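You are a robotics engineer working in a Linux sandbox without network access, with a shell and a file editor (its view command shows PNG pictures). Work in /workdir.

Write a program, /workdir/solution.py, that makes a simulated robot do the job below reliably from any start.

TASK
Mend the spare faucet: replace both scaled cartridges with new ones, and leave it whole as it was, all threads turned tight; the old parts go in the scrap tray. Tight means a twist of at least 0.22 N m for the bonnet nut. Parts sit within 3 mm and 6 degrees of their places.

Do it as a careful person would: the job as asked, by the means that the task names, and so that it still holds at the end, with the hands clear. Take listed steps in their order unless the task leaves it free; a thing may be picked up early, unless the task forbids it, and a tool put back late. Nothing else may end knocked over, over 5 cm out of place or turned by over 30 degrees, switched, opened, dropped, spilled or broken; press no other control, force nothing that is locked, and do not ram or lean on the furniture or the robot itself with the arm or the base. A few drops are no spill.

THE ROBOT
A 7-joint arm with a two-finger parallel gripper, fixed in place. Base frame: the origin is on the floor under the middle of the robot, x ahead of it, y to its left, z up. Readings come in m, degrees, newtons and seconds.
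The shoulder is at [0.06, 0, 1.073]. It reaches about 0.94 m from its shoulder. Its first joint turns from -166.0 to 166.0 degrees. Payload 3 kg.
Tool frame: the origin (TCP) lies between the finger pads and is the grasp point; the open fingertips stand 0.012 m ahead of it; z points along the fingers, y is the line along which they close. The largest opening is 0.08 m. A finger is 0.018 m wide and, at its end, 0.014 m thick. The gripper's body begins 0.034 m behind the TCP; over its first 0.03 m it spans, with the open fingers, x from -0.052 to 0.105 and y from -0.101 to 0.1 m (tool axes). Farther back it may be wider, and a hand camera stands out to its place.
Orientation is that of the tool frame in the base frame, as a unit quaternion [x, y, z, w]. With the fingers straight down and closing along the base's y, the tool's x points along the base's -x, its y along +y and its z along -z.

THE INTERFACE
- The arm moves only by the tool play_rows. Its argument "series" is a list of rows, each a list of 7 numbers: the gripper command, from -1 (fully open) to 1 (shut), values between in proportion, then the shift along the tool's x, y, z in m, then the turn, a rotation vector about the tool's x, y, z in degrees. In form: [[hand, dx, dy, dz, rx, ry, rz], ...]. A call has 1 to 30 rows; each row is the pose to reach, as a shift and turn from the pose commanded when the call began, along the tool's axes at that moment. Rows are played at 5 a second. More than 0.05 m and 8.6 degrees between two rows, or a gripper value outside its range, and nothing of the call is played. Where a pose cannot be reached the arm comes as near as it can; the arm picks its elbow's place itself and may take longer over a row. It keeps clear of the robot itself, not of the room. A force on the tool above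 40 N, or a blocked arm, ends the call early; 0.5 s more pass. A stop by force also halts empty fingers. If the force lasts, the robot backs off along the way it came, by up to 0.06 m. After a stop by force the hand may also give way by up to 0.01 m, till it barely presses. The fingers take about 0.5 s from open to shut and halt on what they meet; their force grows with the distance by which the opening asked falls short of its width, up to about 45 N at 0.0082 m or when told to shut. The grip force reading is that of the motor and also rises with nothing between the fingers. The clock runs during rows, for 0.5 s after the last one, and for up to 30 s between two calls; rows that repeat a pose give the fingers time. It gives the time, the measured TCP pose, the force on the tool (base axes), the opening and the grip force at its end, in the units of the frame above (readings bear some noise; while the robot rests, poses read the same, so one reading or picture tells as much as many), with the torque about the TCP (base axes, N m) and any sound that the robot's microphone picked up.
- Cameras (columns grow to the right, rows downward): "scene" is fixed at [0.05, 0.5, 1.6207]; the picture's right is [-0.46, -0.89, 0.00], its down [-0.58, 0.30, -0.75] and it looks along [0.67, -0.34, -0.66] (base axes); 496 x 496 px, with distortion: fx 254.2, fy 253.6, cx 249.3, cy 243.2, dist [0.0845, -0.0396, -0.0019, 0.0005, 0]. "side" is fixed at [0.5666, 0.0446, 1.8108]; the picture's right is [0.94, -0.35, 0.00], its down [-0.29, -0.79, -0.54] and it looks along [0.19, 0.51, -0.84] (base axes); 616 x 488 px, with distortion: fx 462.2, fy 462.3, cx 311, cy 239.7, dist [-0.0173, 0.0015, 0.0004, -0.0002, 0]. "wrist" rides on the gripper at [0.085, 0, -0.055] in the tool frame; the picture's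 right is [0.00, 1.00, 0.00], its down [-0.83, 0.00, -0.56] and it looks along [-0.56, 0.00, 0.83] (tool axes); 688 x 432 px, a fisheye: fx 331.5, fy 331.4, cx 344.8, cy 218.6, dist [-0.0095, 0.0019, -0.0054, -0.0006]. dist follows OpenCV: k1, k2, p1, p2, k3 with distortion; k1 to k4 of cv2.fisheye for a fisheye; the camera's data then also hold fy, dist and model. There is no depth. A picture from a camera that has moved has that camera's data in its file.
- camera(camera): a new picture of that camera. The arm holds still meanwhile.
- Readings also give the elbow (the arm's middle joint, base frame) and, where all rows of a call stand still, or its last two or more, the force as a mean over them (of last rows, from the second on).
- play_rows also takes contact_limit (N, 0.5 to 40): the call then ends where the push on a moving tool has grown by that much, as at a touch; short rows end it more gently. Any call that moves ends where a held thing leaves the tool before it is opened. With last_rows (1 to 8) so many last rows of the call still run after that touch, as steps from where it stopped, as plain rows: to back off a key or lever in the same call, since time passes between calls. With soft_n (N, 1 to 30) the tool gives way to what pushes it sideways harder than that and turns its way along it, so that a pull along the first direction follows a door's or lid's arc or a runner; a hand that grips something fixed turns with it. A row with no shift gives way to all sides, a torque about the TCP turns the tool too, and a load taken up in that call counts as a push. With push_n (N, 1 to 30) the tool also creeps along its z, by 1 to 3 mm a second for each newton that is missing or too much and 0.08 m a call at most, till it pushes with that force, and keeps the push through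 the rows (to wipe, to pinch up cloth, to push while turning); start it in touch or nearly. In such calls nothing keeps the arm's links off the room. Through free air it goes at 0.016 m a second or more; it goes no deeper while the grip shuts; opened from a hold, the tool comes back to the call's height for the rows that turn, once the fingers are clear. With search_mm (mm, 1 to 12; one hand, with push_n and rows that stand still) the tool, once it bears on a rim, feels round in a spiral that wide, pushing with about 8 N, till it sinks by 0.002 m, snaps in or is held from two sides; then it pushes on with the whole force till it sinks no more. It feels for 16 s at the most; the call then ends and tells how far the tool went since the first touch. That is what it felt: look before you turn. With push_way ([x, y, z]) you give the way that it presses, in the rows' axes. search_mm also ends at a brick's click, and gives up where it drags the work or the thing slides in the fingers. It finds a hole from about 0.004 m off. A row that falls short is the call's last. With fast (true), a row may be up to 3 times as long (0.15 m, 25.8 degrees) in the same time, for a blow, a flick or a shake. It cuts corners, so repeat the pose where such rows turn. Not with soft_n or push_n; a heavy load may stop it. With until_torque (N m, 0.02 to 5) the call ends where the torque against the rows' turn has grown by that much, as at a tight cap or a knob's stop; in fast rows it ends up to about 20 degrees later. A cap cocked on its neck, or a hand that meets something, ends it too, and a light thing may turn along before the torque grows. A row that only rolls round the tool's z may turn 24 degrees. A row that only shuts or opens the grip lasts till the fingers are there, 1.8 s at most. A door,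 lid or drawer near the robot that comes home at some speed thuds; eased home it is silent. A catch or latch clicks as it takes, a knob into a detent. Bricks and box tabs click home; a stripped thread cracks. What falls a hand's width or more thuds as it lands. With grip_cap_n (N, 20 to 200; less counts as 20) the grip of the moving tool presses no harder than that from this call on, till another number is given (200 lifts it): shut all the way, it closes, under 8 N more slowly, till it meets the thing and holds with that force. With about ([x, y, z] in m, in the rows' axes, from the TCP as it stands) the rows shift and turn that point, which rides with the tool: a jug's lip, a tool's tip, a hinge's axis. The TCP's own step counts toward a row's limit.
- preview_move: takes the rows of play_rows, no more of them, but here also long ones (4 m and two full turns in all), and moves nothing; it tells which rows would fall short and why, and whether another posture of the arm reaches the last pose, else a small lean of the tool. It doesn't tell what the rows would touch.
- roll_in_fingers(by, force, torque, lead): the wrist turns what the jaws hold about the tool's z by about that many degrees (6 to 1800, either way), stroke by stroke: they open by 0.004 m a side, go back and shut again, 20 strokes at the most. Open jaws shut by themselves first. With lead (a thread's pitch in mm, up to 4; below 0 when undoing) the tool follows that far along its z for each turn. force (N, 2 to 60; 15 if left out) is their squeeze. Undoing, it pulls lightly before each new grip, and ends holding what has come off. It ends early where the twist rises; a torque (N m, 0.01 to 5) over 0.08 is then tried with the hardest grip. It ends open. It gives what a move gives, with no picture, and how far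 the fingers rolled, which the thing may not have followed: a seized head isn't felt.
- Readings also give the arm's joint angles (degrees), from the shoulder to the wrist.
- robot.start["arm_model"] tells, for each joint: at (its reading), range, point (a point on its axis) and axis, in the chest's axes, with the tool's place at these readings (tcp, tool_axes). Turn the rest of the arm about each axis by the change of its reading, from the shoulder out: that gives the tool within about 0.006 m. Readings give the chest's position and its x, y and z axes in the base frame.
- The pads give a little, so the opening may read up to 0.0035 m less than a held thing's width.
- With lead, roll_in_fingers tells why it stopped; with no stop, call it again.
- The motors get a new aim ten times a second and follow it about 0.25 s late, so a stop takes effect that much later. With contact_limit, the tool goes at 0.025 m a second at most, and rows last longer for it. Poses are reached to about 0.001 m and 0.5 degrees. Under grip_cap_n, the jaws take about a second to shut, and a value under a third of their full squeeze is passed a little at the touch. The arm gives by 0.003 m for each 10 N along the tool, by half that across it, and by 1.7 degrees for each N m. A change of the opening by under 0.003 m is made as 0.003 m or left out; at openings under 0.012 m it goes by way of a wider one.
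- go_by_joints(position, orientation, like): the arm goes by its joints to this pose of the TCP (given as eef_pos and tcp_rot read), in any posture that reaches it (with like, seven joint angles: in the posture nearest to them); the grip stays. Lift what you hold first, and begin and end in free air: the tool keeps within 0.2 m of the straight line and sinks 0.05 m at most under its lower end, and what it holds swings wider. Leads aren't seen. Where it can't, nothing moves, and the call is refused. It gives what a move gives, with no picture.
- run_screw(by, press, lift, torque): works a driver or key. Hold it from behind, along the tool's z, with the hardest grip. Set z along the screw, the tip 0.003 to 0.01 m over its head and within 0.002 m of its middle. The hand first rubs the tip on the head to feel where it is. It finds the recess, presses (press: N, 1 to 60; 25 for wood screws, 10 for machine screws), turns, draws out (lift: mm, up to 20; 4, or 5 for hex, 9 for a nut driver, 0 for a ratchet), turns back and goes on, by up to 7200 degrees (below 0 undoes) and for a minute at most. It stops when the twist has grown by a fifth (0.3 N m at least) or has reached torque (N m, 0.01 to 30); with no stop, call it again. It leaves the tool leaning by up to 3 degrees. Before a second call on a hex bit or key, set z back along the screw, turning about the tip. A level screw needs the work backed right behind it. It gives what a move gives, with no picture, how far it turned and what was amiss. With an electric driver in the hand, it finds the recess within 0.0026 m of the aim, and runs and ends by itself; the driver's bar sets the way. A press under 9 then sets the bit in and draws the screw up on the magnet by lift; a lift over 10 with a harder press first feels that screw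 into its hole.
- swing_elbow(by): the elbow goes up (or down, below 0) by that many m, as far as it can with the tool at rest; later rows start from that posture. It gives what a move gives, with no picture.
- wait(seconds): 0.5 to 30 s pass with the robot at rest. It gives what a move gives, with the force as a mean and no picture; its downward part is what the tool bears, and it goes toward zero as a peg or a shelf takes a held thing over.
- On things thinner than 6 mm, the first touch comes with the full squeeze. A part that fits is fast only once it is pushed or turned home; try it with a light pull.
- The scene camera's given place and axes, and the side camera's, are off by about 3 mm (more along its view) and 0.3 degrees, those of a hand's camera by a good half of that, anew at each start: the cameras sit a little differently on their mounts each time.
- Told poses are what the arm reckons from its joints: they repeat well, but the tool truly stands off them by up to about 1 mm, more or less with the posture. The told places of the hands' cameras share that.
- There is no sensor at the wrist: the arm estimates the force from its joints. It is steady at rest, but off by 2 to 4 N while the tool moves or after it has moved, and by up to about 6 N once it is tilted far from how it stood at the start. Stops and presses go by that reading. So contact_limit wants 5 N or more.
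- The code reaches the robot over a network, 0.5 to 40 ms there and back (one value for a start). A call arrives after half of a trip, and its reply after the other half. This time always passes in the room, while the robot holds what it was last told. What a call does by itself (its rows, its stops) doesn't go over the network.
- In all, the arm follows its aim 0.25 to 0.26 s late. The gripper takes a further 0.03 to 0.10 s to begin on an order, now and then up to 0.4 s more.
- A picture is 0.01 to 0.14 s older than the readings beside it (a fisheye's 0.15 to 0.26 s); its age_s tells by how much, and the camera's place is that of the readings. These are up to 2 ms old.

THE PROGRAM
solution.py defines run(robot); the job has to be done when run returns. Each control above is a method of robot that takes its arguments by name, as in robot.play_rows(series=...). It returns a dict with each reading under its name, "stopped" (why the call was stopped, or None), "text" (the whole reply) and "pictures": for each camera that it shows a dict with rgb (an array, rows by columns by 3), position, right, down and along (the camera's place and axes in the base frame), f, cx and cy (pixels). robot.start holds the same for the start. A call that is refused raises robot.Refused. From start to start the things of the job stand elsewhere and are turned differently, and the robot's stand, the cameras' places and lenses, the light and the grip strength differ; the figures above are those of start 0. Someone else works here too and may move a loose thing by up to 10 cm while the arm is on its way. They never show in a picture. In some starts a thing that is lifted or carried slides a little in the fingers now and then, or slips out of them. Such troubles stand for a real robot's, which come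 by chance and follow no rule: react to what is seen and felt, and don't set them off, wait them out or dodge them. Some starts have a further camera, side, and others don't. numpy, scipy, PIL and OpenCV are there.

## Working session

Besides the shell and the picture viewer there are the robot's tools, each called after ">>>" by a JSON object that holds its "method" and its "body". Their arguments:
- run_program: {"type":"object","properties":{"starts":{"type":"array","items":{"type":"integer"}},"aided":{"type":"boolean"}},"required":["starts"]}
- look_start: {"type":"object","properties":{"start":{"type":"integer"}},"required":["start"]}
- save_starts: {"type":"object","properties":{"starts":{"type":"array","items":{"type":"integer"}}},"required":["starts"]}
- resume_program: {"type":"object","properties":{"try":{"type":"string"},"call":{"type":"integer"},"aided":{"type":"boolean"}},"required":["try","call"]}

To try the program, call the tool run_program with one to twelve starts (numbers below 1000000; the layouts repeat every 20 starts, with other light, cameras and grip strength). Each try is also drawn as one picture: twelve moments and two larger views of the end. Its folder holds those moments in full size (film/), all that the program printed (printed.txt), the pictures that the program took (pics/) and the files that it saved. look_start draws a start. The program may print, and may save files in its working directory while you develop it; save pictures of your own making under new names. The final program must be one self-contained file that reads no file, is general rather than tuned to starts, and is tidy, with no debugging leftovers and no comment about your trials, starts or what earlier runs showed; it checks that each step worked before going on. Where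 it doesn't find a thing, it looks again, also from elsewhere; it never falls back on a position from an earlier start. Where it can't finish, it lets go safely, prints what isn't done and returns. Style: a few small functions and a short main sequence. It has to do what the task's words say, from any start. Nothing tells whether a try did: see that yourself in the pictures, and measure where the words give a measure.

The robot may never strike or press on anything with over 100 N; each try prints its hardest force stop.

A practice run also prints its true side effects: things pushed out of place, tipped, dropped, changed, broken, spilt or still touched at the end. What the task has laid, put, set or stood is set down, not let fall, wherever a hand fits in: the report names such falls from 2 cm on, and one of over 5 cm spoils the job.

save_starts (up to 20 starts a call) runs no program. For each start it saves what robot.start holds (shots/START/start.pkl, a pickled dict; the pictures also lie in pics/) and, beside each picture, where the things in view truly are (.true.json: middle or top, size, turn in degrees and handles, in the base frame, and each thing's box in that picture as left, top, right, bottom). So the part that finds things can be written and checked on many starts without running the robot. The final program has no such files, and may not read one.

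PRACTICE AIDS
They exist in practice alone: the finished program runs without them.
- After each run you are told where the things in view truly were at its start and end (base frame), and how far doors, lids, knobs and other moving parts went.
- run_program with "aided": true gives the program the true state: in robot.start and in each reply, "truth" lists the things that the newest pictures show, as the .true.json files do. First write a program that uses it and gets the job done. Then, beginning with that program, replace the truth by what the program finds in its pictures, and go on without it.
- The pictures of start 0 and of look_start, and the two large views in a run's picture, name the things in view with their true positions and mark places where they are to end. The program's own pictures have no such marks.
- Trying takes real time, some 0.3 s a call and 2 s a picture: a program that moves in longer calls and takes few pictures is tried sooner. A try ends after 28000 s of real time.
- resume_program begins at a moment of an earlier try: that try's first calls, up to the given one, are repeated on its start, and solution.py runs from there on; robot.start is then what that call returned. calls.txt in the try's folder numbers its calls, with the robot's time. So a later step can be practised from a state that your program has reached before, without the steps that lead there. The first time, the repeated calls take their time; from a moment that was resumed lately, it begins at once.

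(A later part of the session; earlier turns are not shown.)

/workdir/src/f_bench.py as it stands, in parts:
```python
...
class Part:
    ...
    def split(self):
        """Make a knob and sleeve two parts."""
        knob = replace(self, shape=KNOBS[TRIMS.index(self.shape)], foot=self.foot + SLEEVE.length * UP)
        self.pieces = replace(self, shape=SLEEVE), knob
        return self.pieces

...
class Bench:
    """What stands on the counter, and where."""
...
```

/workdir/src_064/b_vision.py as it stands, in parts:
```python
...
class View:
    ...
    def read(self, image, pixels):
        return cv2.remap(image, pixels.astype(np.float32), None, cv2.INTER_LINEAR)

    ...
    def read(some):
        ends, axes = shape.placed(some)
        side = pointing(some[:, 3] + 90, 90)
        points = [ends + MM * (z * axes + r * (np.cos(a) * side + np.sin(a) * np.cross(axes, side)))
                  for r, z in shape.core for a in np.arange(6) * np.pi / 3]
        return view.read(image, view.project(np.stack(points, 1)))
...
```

```bash
cd /workdir && sed -n 900,1320p solution.py
```

```text
        self.chart(views, points)

    def chart(self, views, points):
        """Chart the tray, and the heights of all that is no part of the job."""
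        self.tray = tray_chart(views[:HIGH], self.floor)
        away = depth_inside(relief(self.bars(self.parts)) == 0)
        clutter = self.floor + clutter_chart(points[self.panel.distance(points) > 0.02], self.floor) * (away > 0.012)
        clutter = np.where(away < 0.035, np.minimum(self.clutter, clutter), clutter)    # stereo smears a part's edges
        glass = search(partial(edge_match, GLASS_FOOT, views[:HIGH]), self.places(NEW, self.around & self.bare, 0))
        bowls = [Part(GLASS_BOWL, pose[:3]).bar for pose, match in glass if match > 0.5]
        self.clutter = np.maximum(clutter, relief(bowls))

    def places(self, shape, area, rise):
        """Upright poses, 5 mm apart, on the cells of an area where the faucet and the parts leave room for a shape."""
        taken = (relief([part.bar for part in self.parts]) > 0) | (relief(self.bars([])) > self.floor + rise + 0.004)
        room = depth_inside(~taken) > shape.kernel.radius - 0.004
        places = PLACES[::2, ::2][(area & room)[::2, ::2]]
        return upright(np.c_[places, np.full(len(places), self.floor + rise)])

    def best_of(self, found):
        """The best of some finds, leaving out those where another part already is."""
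        def vacant(pose):
            return all(np.linalg.norm((part.foot - pose[:3]) / [14, 14, 38]) > MM or self.fitted(part)
                       for part in self.parts)
        return max([item for item in found if vacant(item[0])], key=lambda item: item[1], default=(None, 0))

    def standing_spares(self, views):
        """Where new cartridges may stand, on the counter or in their holder, as (pose, match)."""
        options = (NEW, self.places(NEW, self.around, 0)), (IN_HOLDER, self.places(NEW, self.around, HOLDER_FLOOR))
        return [found for look, poses in options
                for found in search(partial(edge_match, look, views), poses, tint_match(look, views, poses))]

    def strays(self, shape, views, earlier):
        """Where a shape shows, at rest in any way, that the earlier pictures do not have there; as (pose, match)."""
        def score(poses, soft=False):
            gain = edge_match(shape, views, poses, soft) - edge_match(shape, earlier, poses, soft).clip(0)
            return gain * (poses[:, 2] > self.floor - 0.003)
        places = [self.places(shape, self.around & ~self.bare, rise) for rise in (0.012, BOARD_TOP, DECK_TOP)]
        places = np.vstack([self.places(shape, self.around, 0), *places])
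        tinted = shape.tint in (BRASS, GREEN)
        places = likeliest(places, novelty(shape.kernel, views, earlier, places), 0.5, 8000 if tinted else 1500)
        if tinted:
            places = likeliest(places, tint_match(shape.kernel, views, places), 0.4, 1500)
        steps = {0: 360} if shape in TRIMS else {0: 360, 90: 15, 180: 360}
        steps.update({40: 30, 140: 30} if shape in (SLEEVE, *KNOBS) else {})
        rests = [(heading, tilt) for tilt, step in steps.items() for heading in range(0, 360, step)]
        poses = np.vstack([places + [0, 0, 0, *rest] for rest in rests])
        apart = ~relief([part.bar for part in self.parts])[cells(shape.spine(poses))].any(0)
        likely = novelty(shape, views, earlier, poses) * colouring(shape, views, poses)
        return search(score, poses, likely * apart, 0.003)

    def whereabouts(self, part, views, earlier, valve):
        """The pose of a missing part, if it shows: where it was, on the valve, or anywhere else."""
        shape = part.shape
        seats = np.r_[valve.foot[:2], self.floor + shape.seat * MM, 0, 0] + np.outer(np.arange(0, 0.025, 0.002), RISE)
        found = search(partial(edge_match, shape, views), seats, play=0.001)
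        found += [fit(self.look_of(part), views, part.pose, 0.004)] * (not self.fitted(part))
        rest = [[without(view, self.parts) for view in some] for some in (views, earlier)]
        found += self.strays(shape.toppled, *rest)
        found += self.standing_spares(rest[0]) if shape is NEW else []
        found = [(pose, match * colouring(shape, views, pose[None])[0]) for pose, match in found]
        return self.best_of([(pose, match - 0.08 * len(part.misses_at(pose))) for pose, match in found
                             if match > shape.match and not lacks_cap(shape, views, pose)])[0]

    def shows_tray(self, view, spot):
        """Whether a picture shows the tray's floor around a spot."""
        around = self.tray & (np.linalg.norm(PLACES - spot[:2], axis=2) < 0.025)
        return has_tint(level_view(view, spot[2])[around][:, 1:], PALE_ORANGE).mean() > 0.5

    def look_of(self, part):
        raised = abs(part.foot[2] - self.floor - HOLDER_FLOOR) < 0.001
        return part.shape.toppled if part.tilt else IN_HOLDER if part.shape is NEW and raised else part.shape

    def stack(self, place):
        """The parts at one place, from the bottom up."""
        return [part for part in self.parts if np.linalg.norm((part.foot - place)[:2]) < 0.006]

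    def fitted(self, part):
        return not part.tilt and any(other in self.valves for other in self.stack(part.foot))

    def spares(self):
        """The new cartridges that are not fitted yet."""
        return [part for part in self.parts if part.shape is NEW and not self.fitted(part)]

    @property
    def back(self):
        """The level direction away from the spout's end."""
        return np.cross(unit(self.valves[1].foot - self.valves[0].foot), UP)

    def bars(self, parts):
        """The faucet's board, deck and spout, and the given parts."""
        def slab(length, width, top):
            rows = middle + np.outer(np.linspace(0.008 - width, width - 0.008, 8), back)
            half = (length - 0.008) * np.cross(UP, back)
            return [(row - half, row + half, 0.008, self.floor + top) for row in rows]
        middle, back = np.mean([valve.foot for valve in self.valves], 0), self.back
        spout = (middle, middle, 0.02, self.floor + 0.075), (middle, middle - 0.105 * back, 0.013, self.floor + 0.118)
        return [*slab(0.125, 0.055, BOARD_TOP), *slab(0.102, 0.028, DECK_TOP), *spout, *[part.bar for part in parts]]

    def heights(self, parts, blur=0.0):
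        return np.maximum(cv2.erode(self.clutter, disc(blur)), relief(self.bars(parts)))

    def apart_from(self, place):
        return [part for part in self.parts if part not in self.stack(place)]

    def room(self, poses, opening, parts):
        """The hand's room at each pose among the given parts; scant if it is there only without the chart's blur."""
        heights = self.heights(parts)
        charts = [self.heights(parts, BLUR), *[cv2.dilate(heights, disc(margin)) + 0.003 for margin in MARGINS[1:]]]
        room = np.zeros(len(poses), int)
        tried = np.flatnonzero(reachable(poses))
        for some in np.array_split(tried, len(tried) // 200 + 1):
            points = hand_points(poses[some], opening)
            i, j = cells(points)
            aside = self.panel.distance(points).min(1)
            room[some] = sum((points[..., 2] > chart[i, j]).all(1) & (aside > margin + 0.003)
                             for chart, margin in zip(charts, MARGINS))
        return room

    def porch(self, poses, opening):
        """The poses, shifted out from under the instruction board."""
        return np.c_[poses[:, :3] + self.panel.sidestep(hand_points(poses, opening)), poses[:, 3:]]

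    def access(self, poses, opening, parts):
        """The least room at each pose and on the way out from it."""
        room = self.room(poses, opening, parts)
        some = np.flatnonzero(room)
        raised = poses[some] + 0.04 * RISE
        for way_out in (raised, self.porch(raised, opening)):
            room[some] = np.minimum(room[some], self.room(way_out, opening, parts))
        return room

    def hidden(self, tops, poses, parts):
        """Whether something keeps the wrist camera from seeing the top of a part, from just above each pose."""
        hands = poses[..., :3] * (1 - UP) + (tops + HOVER) * UP
        sight = np.linspace(hands + hand_axes(poses[..., 3], poses[..., 4]) @ CAMERA, tops - 0.005 * UP, 25)
        return (sight[..., 2] < self.heights(parts, BLUR)[cells(sight)]).any(0)

    def grip_for(self, part, leans=LEANS, among=None):
        """The pose in which the hand takes a part best, and the room that it has."""
        sets, offsets = zip(*part.grips(leans[1:] if part.tilt else leans))
        others = self.apart_from(part.foot)
        room = np.concatenate([self.access(some, part.opening(some[0, 3]), among or others) for some in sets])
        roomy = room >= min(room.max(), SCANT)
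        poses, offsets, room = np.vstack(sets)[roomy], np.concatenate(offsets)[roomy], room[roomy]
        change, lean = np.abs(poses[:, 3:] - [part.usual_yaw, 0]).T
        merit = ROOM_WORTH[room] - change / 200 - 5 * self.hidden(2 * part.middle - part.foot, poses, others)
        merit -= 2 * sum(np.abs(poses[:, 3] - yaw) < 30 for yaw in part.misses_at(part.foot))
        if part.tilt and room.any():
            tilt, later, tip = np.abs([Hold(part, pose).setting() for pose in poses]).T
            merit -= tilt / 15 + tip / 30 + (lean + later) / np.where(tilt < part.tilt, 100, 35)
            merit -= np.abs(part.askew(poses[:, 3])) / 60 + 120 * offsets
        else:
            merit -= lean / 40 + (3 if part.shape is NUT else 0.6) * (lean > 0)
            merit -= 0.5 * (change > 0) * (part.yaw is not None)
        return poses[merit.argmax()], room[merit.argmax()]

    def in_the_way(self, part):
        """The loose part, if any, that stands on another, or that should be set aside to give the hand room there."""
        on_top = [other for other in self.stack(part.foot) if other.foot[2] > part.foot[2] + 0.03]
        if on_top:
            return on_top
        others, room = self.apart_from(part.foot), self.grip_for(part)[1]
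        if room >= TIGHT:
            return []
        loose = [other for other in others if not (self.fitted(other) or other.astray or other.shape is OLD)]
        gains = [min(self.grip_for(part, among=[*{*others} - {other}])[1], self.grip_for(other)[1]) for other in loose]
        return [loose[np.argmax(gains)]] if max(gains, default=0) > room else []

    def spares_to_take(self, valve):
        """The spare to fit at a bare valve, preceded by the other if that has to be set aside first."""
        spares = sorted(self.spares(), key=lambda part: np.linalg.norm(part.foot - valve.foot))
        if len(spares) == 1:
            return spares
        fixed = [part for part in self.parts if part not in spares]
        later = [*self.valves, Part(TRIM, valve.foot)]
        plans = []
        for first, second in (spares, spares[::-1]):
            now = min(self.grip_for(first)[1], GOOD)
            plans += [(min(now, self.grip_for(second, among=later)[1]), [first]),
                      (min(now, self.grip_for(second, among=fixed)[1]) - 0.9, [first, second])]
        return max(plans, key=lambda plan: plan[0])[1]

    def stroke_for(self, valve):
        """The lowest yaw and the angle of the widest stroke in which the hand keeps clear at a valve's nut."""
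        at = np.r_[valve[:2], self.floor + (NUT.seat + NUT.grip) * MM]
        yaws = bearing(at) + np.arange(-90, 186, 3)
        room = self.room(grid(*at[:, None], yaws, [0]), NUT.width * MM + GAPE, self.apart_from(valve))
        for angle in range(84, 20, -3):
            least = np.lib.stride_tricks.sliding_window_view(room, angle // 3 + 1).min(1)
            if least.max() >= (FAIR if angle > 40 else TIGHT):
                return yaws[least.argmax()], angle
        raise Trouble("the hand has no room to turn the nut")

    def free(self, parts):
        """The bare counter around the faucet; farther off, a wall or the floor can look the same."""
        things = cv2.erode(self.clutter, disc(0.005)) > self.floor + 0.012
        near = depth_inside(relief(self.bars([])) == 0) < 0.19
        return self.bare & near & ~things & ~self.tray & (relief(self.bars(parts)) == 0)

    def drag_for(self, part):
        """The poses between which the shut fingers, set on a part, draw it to a more open place; and their room."""
        others, radius = self.apart_from(part.foot), part.shape.radius
        shifts = grid(span(0.06, 0.005), span(0.06, 0.005), [0], [0], [0])
        spare = depth_inside(self.free(others))[cells(part.shape.spine(part.pose + shifts))].min(0) - radius
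        shift = shifts[(np.minimum(spare, 0.02) - 0.2 * np.abs(np.linalg.norm(shifts, axis=1) - 0.04)).argmax()]
        rim, yaw, lean = grid([0, 0.6 * radius * (part.tilt % 180 == 0)], bearing(part.foot) + span(190, 10), LEANS).T
        to_wrist = rim[:, None] * pointing(yaw, 90) + 0.009 * pointing(yaw, lean - 90)
        at = 2 * part.middle - part.foot + np.sign(lean)[:, None] * to_wrist + FINGERTIP * pointing(yaw, lean)
        starts = np.c_[at, yaw, lean]
        room = np.min([self.access(starts + share * shift, 0, others) for share in (0, 0.5, 1)], 0)
        best = (ROOM_WORTH[room] - np.abs(lean) / 60 - 50 * rim).argmax()
        return starts[best], starts[best] + shift, room[best]

    def needed(self, places, shape):
        """Whether a part at each place would be in the way of the arm when it takes a spare or a stray part."""
        needed = np.zeros(len(places), bool)
        for spare in {*self.spares(), *[part for part in self.parts if part.astray]}:
            bulky = [part for part in self.apart_from(spare.foot) if part.shape in (BOSS, *TRIMS)]
            pose, _ = self.grip_for(spare, among=bulky)
            points = hand_points(pose[None], spare.opening(pose[3]))[0]
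            low = points[points[:, 2] < self.floor + max(shape.length + 0.02, 0.07)]
            needed |= cKDTree(low[:, :2]).query(places)[0] < shape.radius + 0.02
        return needed

    def ease(self, hold, spots):
        """What spots, by place and yaw, are worth for setting a part down and for taking it up in a better hold."""
        def worth(poses):
            return ROOM_WORTH[self.access(poses.reshape(-1, 5), hold.opening, self.parts)].reshape(poses.shape[:2])
        tilt, lean, _ = hold.setting()
        poses = hold.over(spots)
        down = worth(poses) - 5 * self.hidden(spots[..., :3] + 2 * hold.shape.rise(tilt) * UP, poses, self.parts)
        if not tilt and abs(lean) < 5:
            return down
        again = spots * [1, 1, 1, 1, 0] + [0, 0, 0, hold.swivel + 180 * (tilt < 0), 0]
        if tilt % 180:
            stem = hold.shape.slender * 0.023 * pointing(again[..., 3], 90)
            again += upright(stem + max(hold.shape.radius, lowest_grip(45)) * UP)
            ways = [(-180, -25), (180, -25), (0, 45), (-360, 45), (0, 0), (-180, 0)]
        else:
            again += hold.shape.grip * MM * RISE
            ways = [(0, -25 if tilt else 0)]
        up = np.max([worth(again + [0, 0, 0, *way]) - 9 * (tilt and not way[1]) for way in ways], 0)
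        return np.clip(up if tilt % 180 else up.max(1, keepdims=True), down - 14, down)

    def spot_for(self, hold, free, near, yaw):
        """A free place for a held part near another, with the yaw and lean of the hand that sets it there."""
        shape, (tilt, lean, tip) = hold.shape, hold.setting()
        size = shape.radius + abs(shape.drift(tilt, tip)) + 0.007 * (tilt % 180 > 0)
        spare = depth_inside(free) - size
        places = PLACES[::3, ::3][spare[::3, ::3] > 0.003]
        worth = 110 * np.minimum(spare[cells(places)], 0.02) - 14 * np.linalg.norm(places - near[:2], axis=1)
        worth -= 2 * self.needed(places, shape)
        if abs(tilt) == hold.part.tilt > 0:     # where it lay, no better hold was to be had
            worth -= 8 * (np.linalg.norm(places - hold.part.foot[:2], axis=1) < 0.05)
        turns, best, most = span(270, 15), None, -40
        for first in range(0, len(places), 300):
            picks = np.argsort(-worth)[first:first + 300]
            spots = grid(np.zeros(len(picks)), [0], [near[2]], yaw + turns, [lean]).reshape(len(picks), -1, 5)
            spots[..., :2] = places[picks, None]
            rests = spots * [1, 1, 1, 1, 0] + [0, 0, 0, hold.swivel, tilt]
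            ease = np.where(spare[cells(shape.spine(rests))].min(0) > 0.003, self.ease(hold, spots), -99)
            merit = worth[picks, None] + 0.7 * ease - np.abs(turns) / 150
            if merit.max() > most:
                best, most = spots.reshape(-1, 5)[merit.argmax()], merit.max()
            if ease.max() >= ROOM_WORTH[TIGHT]:
                break
        if best is None:
            raise Trouble(f"there is no free place for the {shape.name}")
        return best

    def route(self, start, end, opening, load):
        """A short and low path on which the hand and its load keep clear, and how much it falls short of that."""
        heights = cv2.dilate(self.heights(self.parts), disc(0.008))

        def effort(path):
            return np.linalg.norm(np.diff([start, *path], axis=0)[:, :3], axis=1).sum() / 2 + 0.005 * len(path)

        def hazard(path):
            steps = np.vstack([np.linspace(a, b, 2 + int(np.linalg.norm((b - a) / [0.01, 0.01, 0.01, 5, 5])))
                               for a, b in zip([start, *path], path)])
            points = hand_points(steps, opening, load)
            over, aside = (points[..., 2] - heights[cells(points)]).min(1), self.panel.distance(points).min(1)
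            return (0.014 - over).clip(0).sum() + 3 * (0.012 - aside).clip(0).sum() + 0.03 * (~supple(steps)).sum()

        out, back = self.porch(np.array([start, end]), opening)
        inward = np.r_[0.1 * square_to(SHOULDER - (start + end)[:3] / 2, UP), 0, 0]
        turns = [[], [np.r_[out[:3], end[3:]]], [np.r_[back[:3], start[3:]]]]
        turns += [[np.r_[(p + inward)[:3], start[3:]], np.r_[(p + inward)[:3], end[3:]]] for p in (out, back)]
        paths = [[end]]
        for rise in np.arange(0, 0.25, 0.015):
            height = min(start[2], end[2]) + rise
            for vias in turns:
                corners = [(out, start[2]), *[(p, 0) for p in vias], (back, end[2])]
                level = [np.r_[p[:2], max(height, low), p[3:]] for p, low in corners]
                paths.append([out, *map(within_reach, level), back, end])
        best = np.inf, None
        for path in sorted(paths, key=effort):
            if effort(path) < best[0]:
                best = min(best, (effort(path) + 4 * hazard(path), path), key=lambda item: item[0])
        return best[1], hazard(best[1])


# --------------------------------------------------------------- the survey

# Along the faucet, behind it and above its knobs (m), and the yaw from square to it.
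HIGH = 8
HIGH_VANTAGES = np.array([(a, -0.13 + 0.06 * (i % 2), 0.24, 0)
                          for i, a in enumerate(np.linspace(-0.22, 0.13, HIGH))])
LOW_VANTAGES = np.array([(0.02, -0.02, 0.1, 0), (-0.1, -0.02, 0.1, 90),
                         (-0.03, -0.02, 0.1, 180), (-0.03, -0.03, 0.1, 135)])


def first_sight(arm):
    """Roughly where the knobs are; looks from other places until they show."""
    views = [View(picture) for picture in arm.robot.start["pictures"].values()]
    for turn in (35, 10, 60, -20, -50, None):
        feet, match = find_knobs(views)
        if match > 0.4:
            return feet
        if turn is not None:
            arm.move(np.r_[SHOULDER - 0.45 * hand_axes(turn)[:, 0] + 0.17 * UP, turn, 0])
            views = [arm.look(), arm.look("scene")]
    raise Trouble("the faucet is nowhere to be seen")


def stations_for(feet, vantages):
    along = unit(feet[1] - feet[0])
    back = np.cross(along, UP)
    yaw = np.degrees(np.arctan2(back[1], back[0]))
    return [within_reach(np.r_[feet.mean(0) + a * along + b * back + (KNOB_HEIGHT + height) * UP, yaw + turn, 0])
            for a, b, height, turn in vantages]


def look_from(arm, stations, move):
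    """A picture from each station, reached by a given way of moving."""
    arm.grip(0.08)
    views = []
    for station in stations:
        move(station)
        views.append(arm.look())
    return views


def feel_top(arm, place, force=0):
    """Set the shut fingers on a place and press; gives the height at which they bear."""
    arm.grip(0)
    hover = np.r_[place + (FINGERTIP + 0.012) * UP, arm.yaw, 0]
    arm.settle(hover)
    touched = arm.go(hover - 0.032 * RISE, contact_limit=6)
    if touched and force:
        arm.press(0.012, force)
    height = arm.at[2] - FINGERTIP
    arm.move(hover + 0.005 * RISE)
    if not touched:
        raise Trouble("the fingers felt nothing where a part should be")
    return height


def survey(arm, feet, shift):
    """Calibrate the wrist camera on the knobs and chart the counter."""
    high = stations_for(feet, HIGH_VANTAGES + shift)
    views = look_from(arm, high, arm.move)
    feet, match = find_knobs(views[3:6])
    if match < 0.4:
        raise Trouble("the knobs are not to be seen from close by")
    low = stations_for(feet, LOW_VANTAGES)
    views += look_from(arm, low, arm.move)
    _, feet = calibrate(views, feet)
    top = feet[0] + KNOB_HEIGHT * UP
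    arm.move(np.r_[top + 0.04 * UP, arm.yaw, 0])
    arm.mount, feet = calibrate(views, feet, feel_top(arm, top) - KNOB_HEIGHT)
    bench = Bench(feet, np.array(high + low), views)
    return bench


def get_bearings(arm):
    """Survey the bench, from other places if something does not show."""
    feet = first_sight(arm)
    for shift in ((0, 0, 0, 0), (0, -0.04, 0.03, 0), (-0.03, 0.05, 0.02, 0)):
        try:
            return survey(arm, feet, shift)
        except Trouble as trouble:
            print(f"Looking again: {trouble}.")
            arm.move(np.r_[arm.at[:2], feet[0, 2] + 0.2, arm.yaw, 0])
    raise Trouble("the things of the job were not all found")


# ----------------------------------------------------------------- handling

class Fitter:
    """Takes parts, carries them and puts them down or on."""

    def __init__(self, arm, bench):
        self.arm, self.bench, self.hold = arm, bench, None

    @property
    def carrying(self):
        return self.hold is not None and self.hold.part not in self.bench.parts and self.arm.width > 0.004

    def travel(self, pose):
        """Go to a pose, slowly and feeling the way if that is narrow."""
        load, step = (self.hold.points(), 0.015) if self.hold else (np.zeros((0, 3)), 0.03)
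        path, hazard = self.bench.route(self.arm.pose, within_reach(pose), self.arm.width, load)
        guard = {"contact_limit": 20} if hazard > 0.05 else {}
        self.arm.move(*path, step=step, **guard)

    def hover_height(self, foot):
        return max(part.bar[3] for part in self.bench.stack(foot)) + HOVER

    def locate(self, part, view):
        """Correct the pose of a part and of those stacked with it; tells whether it was about right."""
        stack = self.bench.stack(part.foot)
        seen = stack[0] if part.shape.slender else part     # a cartridge can lean in its valve
        reach = 0.03 if part.shape in (SLEEVE, *TRIMS) else 0.015
        pose, match = fit(self.bench.look_of(seen), [view], seen.pose, reach)
        shift = pose - seen.pose
        share = 0.7 if part.astray and np.linalg.norm(shift[:2]) < 0.002 else 1     # a stray part may be half hidden
        if match < share * seen.shape.match or lacks_cap(seen.shape, [view], pose):
            raise Trouble(f"the {part.shape.name} is not where it should be")
        for other in stack:
```

```bash
cd /workdir && sed -n 1320,1700p solution.py
```

```text
        for other in stack:
            other.foot, other.heading = other.foot + shift[:3], other.heading + shift[3]
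        return np.linalg.norm(shift[:2]) < 0.005 and abs(shift[3]) < 6

    def grasp(self, part, yaw=None):
        """Look at a part from close by, and shut the fingers on it."""
        arm, shape = self.arm, part.shape
        for _ in range(3):
            grip = part.foot + shape.grip * MM * UP
            pose, room = self.bench.grip_for(part) if yaw is None else (np.r_[grip, yaw, 0], TIGHT)
            if not room:
                raise Trouble(f"the hand has no room at the {shape.name}")
            arm.grip(part.opening(pose[3]))
            self.travel(np.r_[pose[:2], self.hover_height(part.foot), pose[3:]])
            before = part.pose
            if self.locate(part, arm.look()):
                break
        pose = pose + part.pose - before
        arm.settle(np.r_[pose[:2], arm.at[2] - 0.008, pose[3:]])
        if not any(arm.sink_to(pose, 8) < 0.0035 for _ in range(2)):
            raise Trouble(f"the fingers did not get down to the {shape.name}")
        arm.grip(0)
        if arm.width < min(shape.width * MM, shape.length) - 0.004:
            raise Trouble(f"the fingers missed the {shape.name}")
        if arm.width > part.opening(pose[3]) - GAPE + (0.006 if part.tilt or shape.slender else 0.0015):
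            raise Trouble(f"the fingers caught more than the {shape.name}")
        self.hold, part.yaw = Hold(part, arm.pose, arm.width), pose[3]

    def check_hold(self):
        """See that the part is still in the fingers, and how; gives the picture."""
        if not self.carrying:
            raise Trouble("the part slipped out of the fingers")
        if abs(self.arm.width - self.hold.width) > 0.0025:
            self.hold.width = self.arm.width
            raise Trouble("the part has shifted in the fingers")
        view = self.arm.look()
        self.hold.correct(view, self.arm.pose)
        return view

    def unscrew(self, nut):
        """Undo the nut stroke by stroke, until it follows a light pull."""
        arm = self.arm
        yaw, angle = self.bench.stroke_for(nut.foot)
        self.grasp(nut, yaw)
        for turned in range(angle, 1800, angle):
            arm.roll(-angle, -angle * PITCH, step=7 if turned == angle else 22)
            if turned > THREAD - 80:
                height = arm.at[2]
                arm.roll(0, -0.004)
                if arm.at[2] > height + 0.003:
                    return
                arm.roll(0, 0.004)
            arm.regrip(angle)
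        raise Trouble("the nut does not come off")

    def work_loose(self, cartridge):
        """Twist a cartridge to and fro while drawing it up, so that its seals let go before the faucet lifts."""
        arm = self.arm
        yaw, angle = self.bench.stroke_for(cartridge.foot)
        self.grasp(cartridge, yaw)
        self.hold.doubtful = cartridge.shape is NEW     # it only comes out again if it went in askew
        clear, half = arm.at[2] + 0.019, min(angle / 2, 22)
        for _ in range(8):
            turns = np.array([half, 2 * half, half, 0] * 4)
            arm.move(np.r_[arm.at, yaw, 0])
            arm.play([[0, 0, 0, -0.0006 * i, 0, 0, -turn] for i, turn in enumerate(turns, 1)], contact_limit=10)
            if arm.at[2] > clear:
                return
        raise Trouble(f"the {cartridge.shape.name} is stuck")

    def take(self, part):
        """Get a part off its place and draw it straight up, clear of what it sat on."""
        arm, fitted = self.arm, self.bench.fitted(part)
        if fitted and part.shape is NUT:
            self.unscrew(part)
        elif fitted and part.shape.slender:
            self.work_loose(part)
        else:
            self.grasp(part)
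        if all(arm.go(arm.pose + pull * RISE, contact_limit=35) or arm.reply["wrist_force"][2] < -10
               for pull in (0.012, 0.005)):
            arm.go(arm.pose - 0.017 * RISE, contact_limit=30)
            raise Trouble(f"the {part.shape.name} is stuck")
        self.bench.parts.remove(part)
        self.draw_up(part.foot)
        self.check_hold()

    def draw_up(self, place):
        """Raise the held part straight up, clear of a place and of what stands on it."""
        pose = self.arm.pose
        top = max([place[2] + 0.018, *[other.bar[3] for other in self.bench.stack(place)]])
        height = self.hold.over(np.r_[pose[:2], top + 0.014, pose[3:]])[2]
        self.arm.move(np.r_[pose[:2], max(height, pose[2]), pose[3:]], step=0.015)

    def lower(self, spot, force, beyond=0.008):
        """Go down until the held part bears, or a little beyond a spot; gives how far it is above the spot."""
        arm, pose = self.arm, self.hold.over(spot)
        lowest = np.r_[pose[:2], max(pose[2] - beyond, self.bench.floor + lowest_grip(pose[4]) - 0.006), pose[3:]]
        arm.settle(np.r_[pose[:2], arm.at[2] - 0.012, pose[3:]])
        for _ in range(3):
            before = arm.at[2]
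            arm.sink_to(lowest, force)
            if arm.at[2] < pose[2] + 0.003 or arm.at[2] > before - 0.001 or arm.reply["wrist_force"][2] > force / 2:
                break
        return arm.at[2] - pose[2]

    def release(self, foot, tilt=0):
        """Let the held part go, and draw the hand up off it."""
        arm, part = self.arm, self.hold.part
        arm.grip(self.hold.opening)
        part.turned += arm.yaw - part.yaw
        part.foot, part.heading, part.tilt = foot, arm.yaw + self.hold.swivel + 180 * (tilt < 0), abs(tilt)
        self.hold, part.yaw, part.missed, part.astray = None, arm.yaw, (), False
        self.bench.parts.append(part)
        arm.move(np.r_[arm.at[:2], self.hover_height(foot), arm.yaw, arm.lean], step=0.015)

    def set_down(self, free, near):
        """Set the held part on a free place; tries elsewhere unless it bears at the counter's height."""
        hold, gaps = self.hold, []
        for _ in range(4):
            spot = self.bench.spot_for(hold, free, near, self.arm.yaw)
            self.travel(hold.over(spot) + (HOVER + 0.005) * RISE)
            self.check_hold()
            tilt, spot[4], tip = hold.setting()
            gap = self.lower(spot, 5, 0.04)
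            slid = any(abs(gap - other) < 0.002 for other in gaps)      # it bears as early in another place
            if self.arm.reply["stopped"] and (gap < 0.006 or slid):
                self.release(spot[:3] + hold.shape.drift(tilt, tip) * pointing(spot[3], 90), tilt)
                return self.locate(hold.part, self.arm.look())
            gaps.append(gap)
            self.arm.move(hold.over(spot) + 0.06 * RISE)
            free = free & (np.linalg.norm(PLACES - spot[:2], axis=2) > 0.025)
        raise Trouble(f"the {hold.shape.name} does not get down to the counter")

    def park(self, valve):
        """Set the held part down close by; the nut, which rolls easily, away from the counter's edge."""
        near = np.r_[(self.arm.at if self.hold.doubtful else valve.foot)[:2], self.bench.floor]
        self.set_down(self.bench.free(self.bench.parts), near + 0.07 * self.bench.back * (self.hold.shape is NUT))

    def right(self, valve, suits):
        """Set the held part down and take it again, until it is upright at a lean of the hand that suits."""
        part = self.hold.part
        for _ in range(7):
            if not self.hold.doubtful and suits(self.hold.lean):
                return
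            self.park(valve)
            self.take(part)
        raise Trouble(f"the {part.shape.name} does not come upright")

    def scrap(self, valve):
        """Stand the held part in the tray, after a look that the tray is still there."""
        bench = self.bench
        self.right(valve, lambda lean: abs(lean) < 17)
        inside = (depth_inside(bench.tray) > 0.006) & (relief([part.bar for part in bench.parts]) == 0)
        middle = np.r_[PLACES[bench.tray].mean(0), bench.floor + TRAY_FLOOR]
        spot = bench.spot_for(self.hold, inside, middle, self.arm.yaw)
        self.travel(self.hold.over(spot) + 0.085 * RISE)
        if not bench.shows_tray(self.check_hold(), spot):
            raise Trouble("the scrap tray is not where it was")
        self.set_down(inside, middle)

    def seat_on(self, valve):
        return np.r_[valve.foot[:2], self.bench.floor + self.hold.shape.seat * MM]

    def offer(self, valve, yaw, force, play):
        """Bring the held part over a valve and lower it on, until it is within some play of its seat."""
        arm, hold = self.arm, self.hold
        for nudge in [0] if hold.shape in TRIMS else [0, 0, 0.002, -0.002]:     # a miss pushes a knob off its sleeve
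            for _ in range(3):
                self.travel(hold.over(np.r_[valve.foot[:2], self.hover_height(valve.foot), yaw, hold.lean]))
                if self.locate(self.bench.stack(valve.foot)[-1], self.check_hold()):
                    break
            if hold.doubtful:
                raise Trouble(f"the {hold.shape.name} has slid in the fingers")
            spot = np.r_[self.seat_on(valve) + nudge * hand_axes(yaw)[:, 0], yaw, hold.lean]
            gap = self.lower(spot, force)
            if play < gap < 0.014 and abs(hold.lean) < 2:
                arm.feel_in()
                gap = arm.at[2] - hold.over(spot)[2] - 0.002    # it may hang a little lower than it seems to
            if gap < play:
                return
            arm.move(np.r_[arm.at[:2], hold.over(spot)[2] + 0.05, arm.yaw, arm.lean])
        raise Trouble(f"the {hold.shape.name} does not go on")

    def push_on(self, valve):
        """Set the held part on a valve, turned as it was at the start, and press it home with the fingertips."""
        def grip(lean):
            return self.bench.grip_for(Part(shape, seat, yaw=part.yaw - part.turned), [lean])
        arm, part, shape, seat = self.arm, self.hold.part, self.hold.shape, self.seat_on(valve)
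        self.right(valve, lambda lean: abs(lean) < 2 or abs(lean) < 32 and grip(lean)[1] >= FAIR)
        pose, _ = grip(self.hold.lean)
        self.offer(valve, pose[3], 8, 0.0205 if shape is NEW else 0.004)
        home = self.hold.over(np.r_[seat, pose[3:]])[2]
        if shape is NEW:
            arm.press(arm.at[2] - home, 22)
        self.release(self.seat_on(valve) + max(arm.at[2] - home, 0) * UP)
        if shape is SLEEVE:
            return
        if abs(arm.lean) > 2:
            self.travel(np.r_[part.foot[:2], self.hover_height(part.foot), self.bench.grip_for(part, [0])[0][3:]])
        length = shape.length + (0 if shape is NEW else 0.0022)
        for force, play in ((25, 0.0012), (29, 0.0012), (29, 0.0025)):      # heights vary with the arm's posture
            proud = feel_top(arm, part.foot + length * UP, force) - length - seat[2]
            part.foot = np.r_[part.foot[:2], seat[2] + max(proud, 0)]
            if -0.003 < proud < play:
                return
        raise Trouble(f"the {shape.name} is not home")

    def wind_up(self, idle, last_yaw):
        """Turn on in small steps, past a corner if the fingers slip; tells whether the nut bore the full twist."""
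        arm, twists = self.arm, [0]
        while len(twists) < 18 and arm.yaw > last_yaw:
            arm.roll(2)
            twists.append(arm.reply["moment"][2] - idle)
            if np.mean(twists[-2:]) > FULL_TWIST or twists[-1] > 1.4 * FULL_TWIST:
                arm.roll(-1)
                return True
        return False

    def screw_on(self, valve):
        """Set the held nut on its thread, run it down and tighten it."""
        arm = self.arm
        self.right(valve, lambda lean: abs(lean) < 2)
        yaw, angle = self.bench.stroke_for(valve.foot)
        self.offer(valve, yaw + angle, 6, 0.0075)
        turned, tight, idle = 0, False, []
        while not tight and turned < 1800:
            if turned:
                height = self.seat_on(valve)[2] + NUT.grip * MM + max(THREAD - turned, 0) * PITCH
                arm.regrip(arm.yaw - yaw - angle, np.clip(arm.at[2] - height - 0.001, 0, 0.003))
            idle.append(arm.reply["moment"][2])
            start, near = arm.yaw, turned + angle > THREAD - 100
            turn = start - yaw - 8 * near
            stopped = arm.roll(turn, turn * PITCH, step=5 if near else 22, until_torque=0.25 if near else 0.45)
            tight = stopped and self.wind_up(np.median(idle), yaw)
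            turned += max(start - arm.yaw, 1)
        self.release(self.seat_on(valve))
        if not tight or turned < THREAD - 360:
            raise Trouble("the nut did not run down its thread")

    # ------------------------------------------------------- after a trouble

    def let_go(self, valve):
        """Get the hand free: park what it carries, or open it and draw it up."""
        arm = self.arm
        if self.carrying:
            at_valve = np.linalg.norm((arm.at - valve.foot)[:2]) < 0.03
            self.draw_up(valve.foot if at_valve else np.r_[arm.at[:2], self.bench.floor])
            return self.park(valve)
        self.hold = None
        arm.grip(max(arm.opening, arm.width + GAPE))
        arm.move(arm.pose + 0.04 * RISE, step=0.015)

    def make_room(self, part, valve):
        """Set aside what is in the way of a stray part, or draw that into the open with the fingertips."""
        arm, bench = self.arm, self.bench
        for other in bench.in_the_way(part):
            self.shift(other, self.park, valve)
        if bench.fitted(part) or bench.grip_for(part)[1] >= (TIGHT if part.misses_at(part.foot) else SCANT):
            return
        start, end, room = bench.drag_for(part)
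        if room:
            arm.grip(0)
            self.travel(start + HOVER * RISE)
            arm.sink_to(start + 0.004 * RISE, 6)
            arm.press(0.008, 6)
            arm.go(np.r_[end[:2], arm.at[2], end[3:]], step=0.003, push_n=7, push_way=(-UP @ arm.axes).tolist())
            part.foot = part.foot + (arm.at - start[:3]) * (1 - UP)
            arm.move(arm.pose + HOVER * RISE)

    def keep_knob(self):
        """Take note that the sleeve has slipped out from under its knob, which the fingers have caught."""
        sleeve, knob = self.hold.part.split()
        self.bench.parts.append(sleeve)
        knob.foot = self.arm.at - np.clip(self.arm.at[2] - knob.foot[2], 0.016, 0.03) * UP
        self.hold = Hold(knob, self.arm.pose, self.arm.width)

    def find(self, part, views, earlier, valve):
        """Put a missing part on the chart where the pictures show it; tells whether they do."""
        bench = self.bench
        pose = bench.whereabouts(part, views, earlier, valve)
        if pose is None:
            return False
        rests = np.array([HOLDER_FLOOR, TRAY_FLOOR * bench.tray[cells(pose)], part.shape.seat * MM])
        levels = np.r_[bench.floor + rests, pose[2]]
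        plays = [0.002 * (part.shape is NEW and not pose[4]), 0.006, 0.002, 1]
        part.foot = np.r_[pose[:2], levels[(np.abs(levels - pose[2]) < plays).argmax()]]
        part.heading, part.tilt, part.astray = *pose[3:], True
        bench.parts.append(part)
        return True

    def recover(self, part, valve):
        """Get the hand free, look the bench over again and find the part, or its pieces."""
        arm, bench = self.arm, self.bench
        toward = np.clip(arm.at - bench.stations[-1, :3], -0.1, 0.1) * [1, 1, 0]
        part.missed += (arm.pose,) * (part in bench.parts)
        if self.carrying and self.hold.shape in TRIMS and arm.width < KNOB.width * MM + 0.0012:
            self.keep_knob()
        self.let_go(valve)
        views = look_from(arm, bench.stations, self.travel)
        earlier = [View(picture, arm.mount) for picture in bench.pictures]
        bench.parts = [other for other in bench.parts if other not in (part, *part.pieces)]
        if part.shape in TRIMS and not part.pieces:     # the knob may no longer be in the middle of the sleeve
            if self.find(part, views, earlier, valve):
                bench.parts[-1:] = part.split()
            else:
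                part.split()
        missing = [lost for lost in part.pieces[::-1] or [part]
                   if lost not in bench.parts and not self.find(lost, views, earlier, valve)]
        if missing:
            some = np.flatnonzero(bench.room(bench.stations + upright(toward), 0.08, bench.parts) >= GOOD)
            more = look_from(arm, bench.stations[some] + upright(toward), self.travel)
            missing = [lost for lost in missing if not self.find(lost, more, [earlier[i] for i in some], valve)]
        if missing:
            for piece in part.pieces:
                if piece.astray and piece not in missing:
                    self.shift(piece, self.park, valve)     # it may hide the other
            raise Trouble(f"the {missing[0].shape.name} is nowhere to be seen")
        bench.chart(views, surface_points(views[:HIGH]))

    def shift(self, part, put, valve):
        """Take a part and put it down or on; after a trouble, find it and try again."""
        for attempt in range(8):
            try:
                if attempt or not (part.pieces or part in self.bench.parts):
                    self.recover(part, valve)
                if part.pieces or part.shape is OLD and self.bench.tray[cells(part.foot)]:
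                    break
                if part.astray:
                    self.make_room(part, valve)
                self.take(part)
                return put(valve)
            except Trouble as trouble:
                print(f"Trouble with the {part.shape.name}: {trouble}.")
        else:
            raise Trouble(f"the {part.shape.name} could not be dealt with")
        for piece in part.pieces:
            self.shift(piece, put, valve)


# ------------------------------------------------------------------ the job

def mend(fitter, valve):
    """Replace the cartridge of one valve, and put that side together again."""
    _, old, nut, trim = fitter.bench.stack(valve.foot)
    fitter.shift(trim, fitter.park, valve)
    fitter.shift(nut, fitter.park, valve)
    fitter.shift(old, fitter.scrap, valve)
    *in_the_way, new = fitter.bench.spares_to_take(valve)
    for spare in in_the_way:
        fitter.shift(spare, fitter.park, valve)
    fitter.shift(new, fitter.push_on, valve)
    fitter.shift(nut, fitter.screw_on, valve)
    fitter.shift(trim, fitter.push_on, valve)


def stand_clear(arm):
    """Set down whatever the fingers still hold, and draw the hand up."""
    if arm.opening == 0 and arm.width > 0.004:
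        arm.go(arm.pose - 0.2 * RISE, contact_limit=6)
        arm.grip(arm.width + GAPE)
    arm.go(arm.pose + 0.06 * RISE, contact_limit=10)


def run(robot):
    arm, undone = Arm(robot), list(SIDES)
    try:
        fitter = Fitter(arm, get_bearings(arm))
        for valve in fitter.bench.valves[::-1]:
            mend(fitter, valve)
            undone.pop()
        print("Both cartridges are replaced.")
    except (Trouble, robot.Refused) as trouble:
        print(f"Not mended: the {' and the '.join(undone)} side, because {trouble}.")
    stand_clear(arm)
```

```bash
cd /workdir && grep -n -B3 -A4 'bench = Bench' src/g_survey.py; cat mk.sh; cat ed.py
```

```text
70-    arm.move(np.r_[top + 0.04 * UP, arm.yaw, 0])
71-    arm.mount, feet = calibrate(views, feet, feel_top(arm, top) - KNOB_HEIGHT)
72-    say('mount', arm.mount * 1000, feet, match, terr(KNOBS[0], feet[0]), terr(KNOBS[1], feet[1]))
73:    bench = Bench(feet, np.array(high + low), views)
74-    globals()['KEEP'] = dict(mount=arm.mount, feet=feet, stations=bench.stations, clutter=bench.clutter.astype(np.float16), bare=bench.bare, tray=bench.tray, new=[p.foot for p in bench.parts[8:]], panel=bench.panel.__dict__)  # DBG
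75-    return bench
76-
77-
#!/bin/bash
cd /workdir; cat src/[a-i]_*.py src/dbg.py > solution.py; python3 -m py_compile solution.py && wc -l solution.py
def sub(f,a,b,n=1):
    s=open(f'/workdir/src/{f}.py').read(); assert a in s,(f,a); open(f'/workdir/src/{f}.py','w').write(s.replace(a,b,n))
def between(f,a,b,new):
    s=open(f'/workdir/src/{f}.py').read(); i=s.index(a); j=s.index(b,i) if b else len(s); open(f'/workdir/src/{f}.py','w').write(s[:i]+new+s[j:])
```

```bash
cd /workdir && cat > e50.py <<'EOF'
from ed import *
s=open('src/g_survey.py').read()
i=s.index("    bench = Bench(feet"); j=s.index("    return bench\n")+len("    return bench\n")
keep=[l for l in s[i:j].split('\n') if 'KEEP' in l][0]
new="    bench = Bench(feet, np.array(high + low), views)  # DBG\n"+keep+"\n    return bench  # DBG\n    return Bench(feet, np.array(high + low), views)\n"
open('src/g_survey.py','w').write(s[:i]+new+s[j:])
EOF
PYTHONPATH=. python3 e50.py && ./mk.sh
```

```text
1770 solution.py
```

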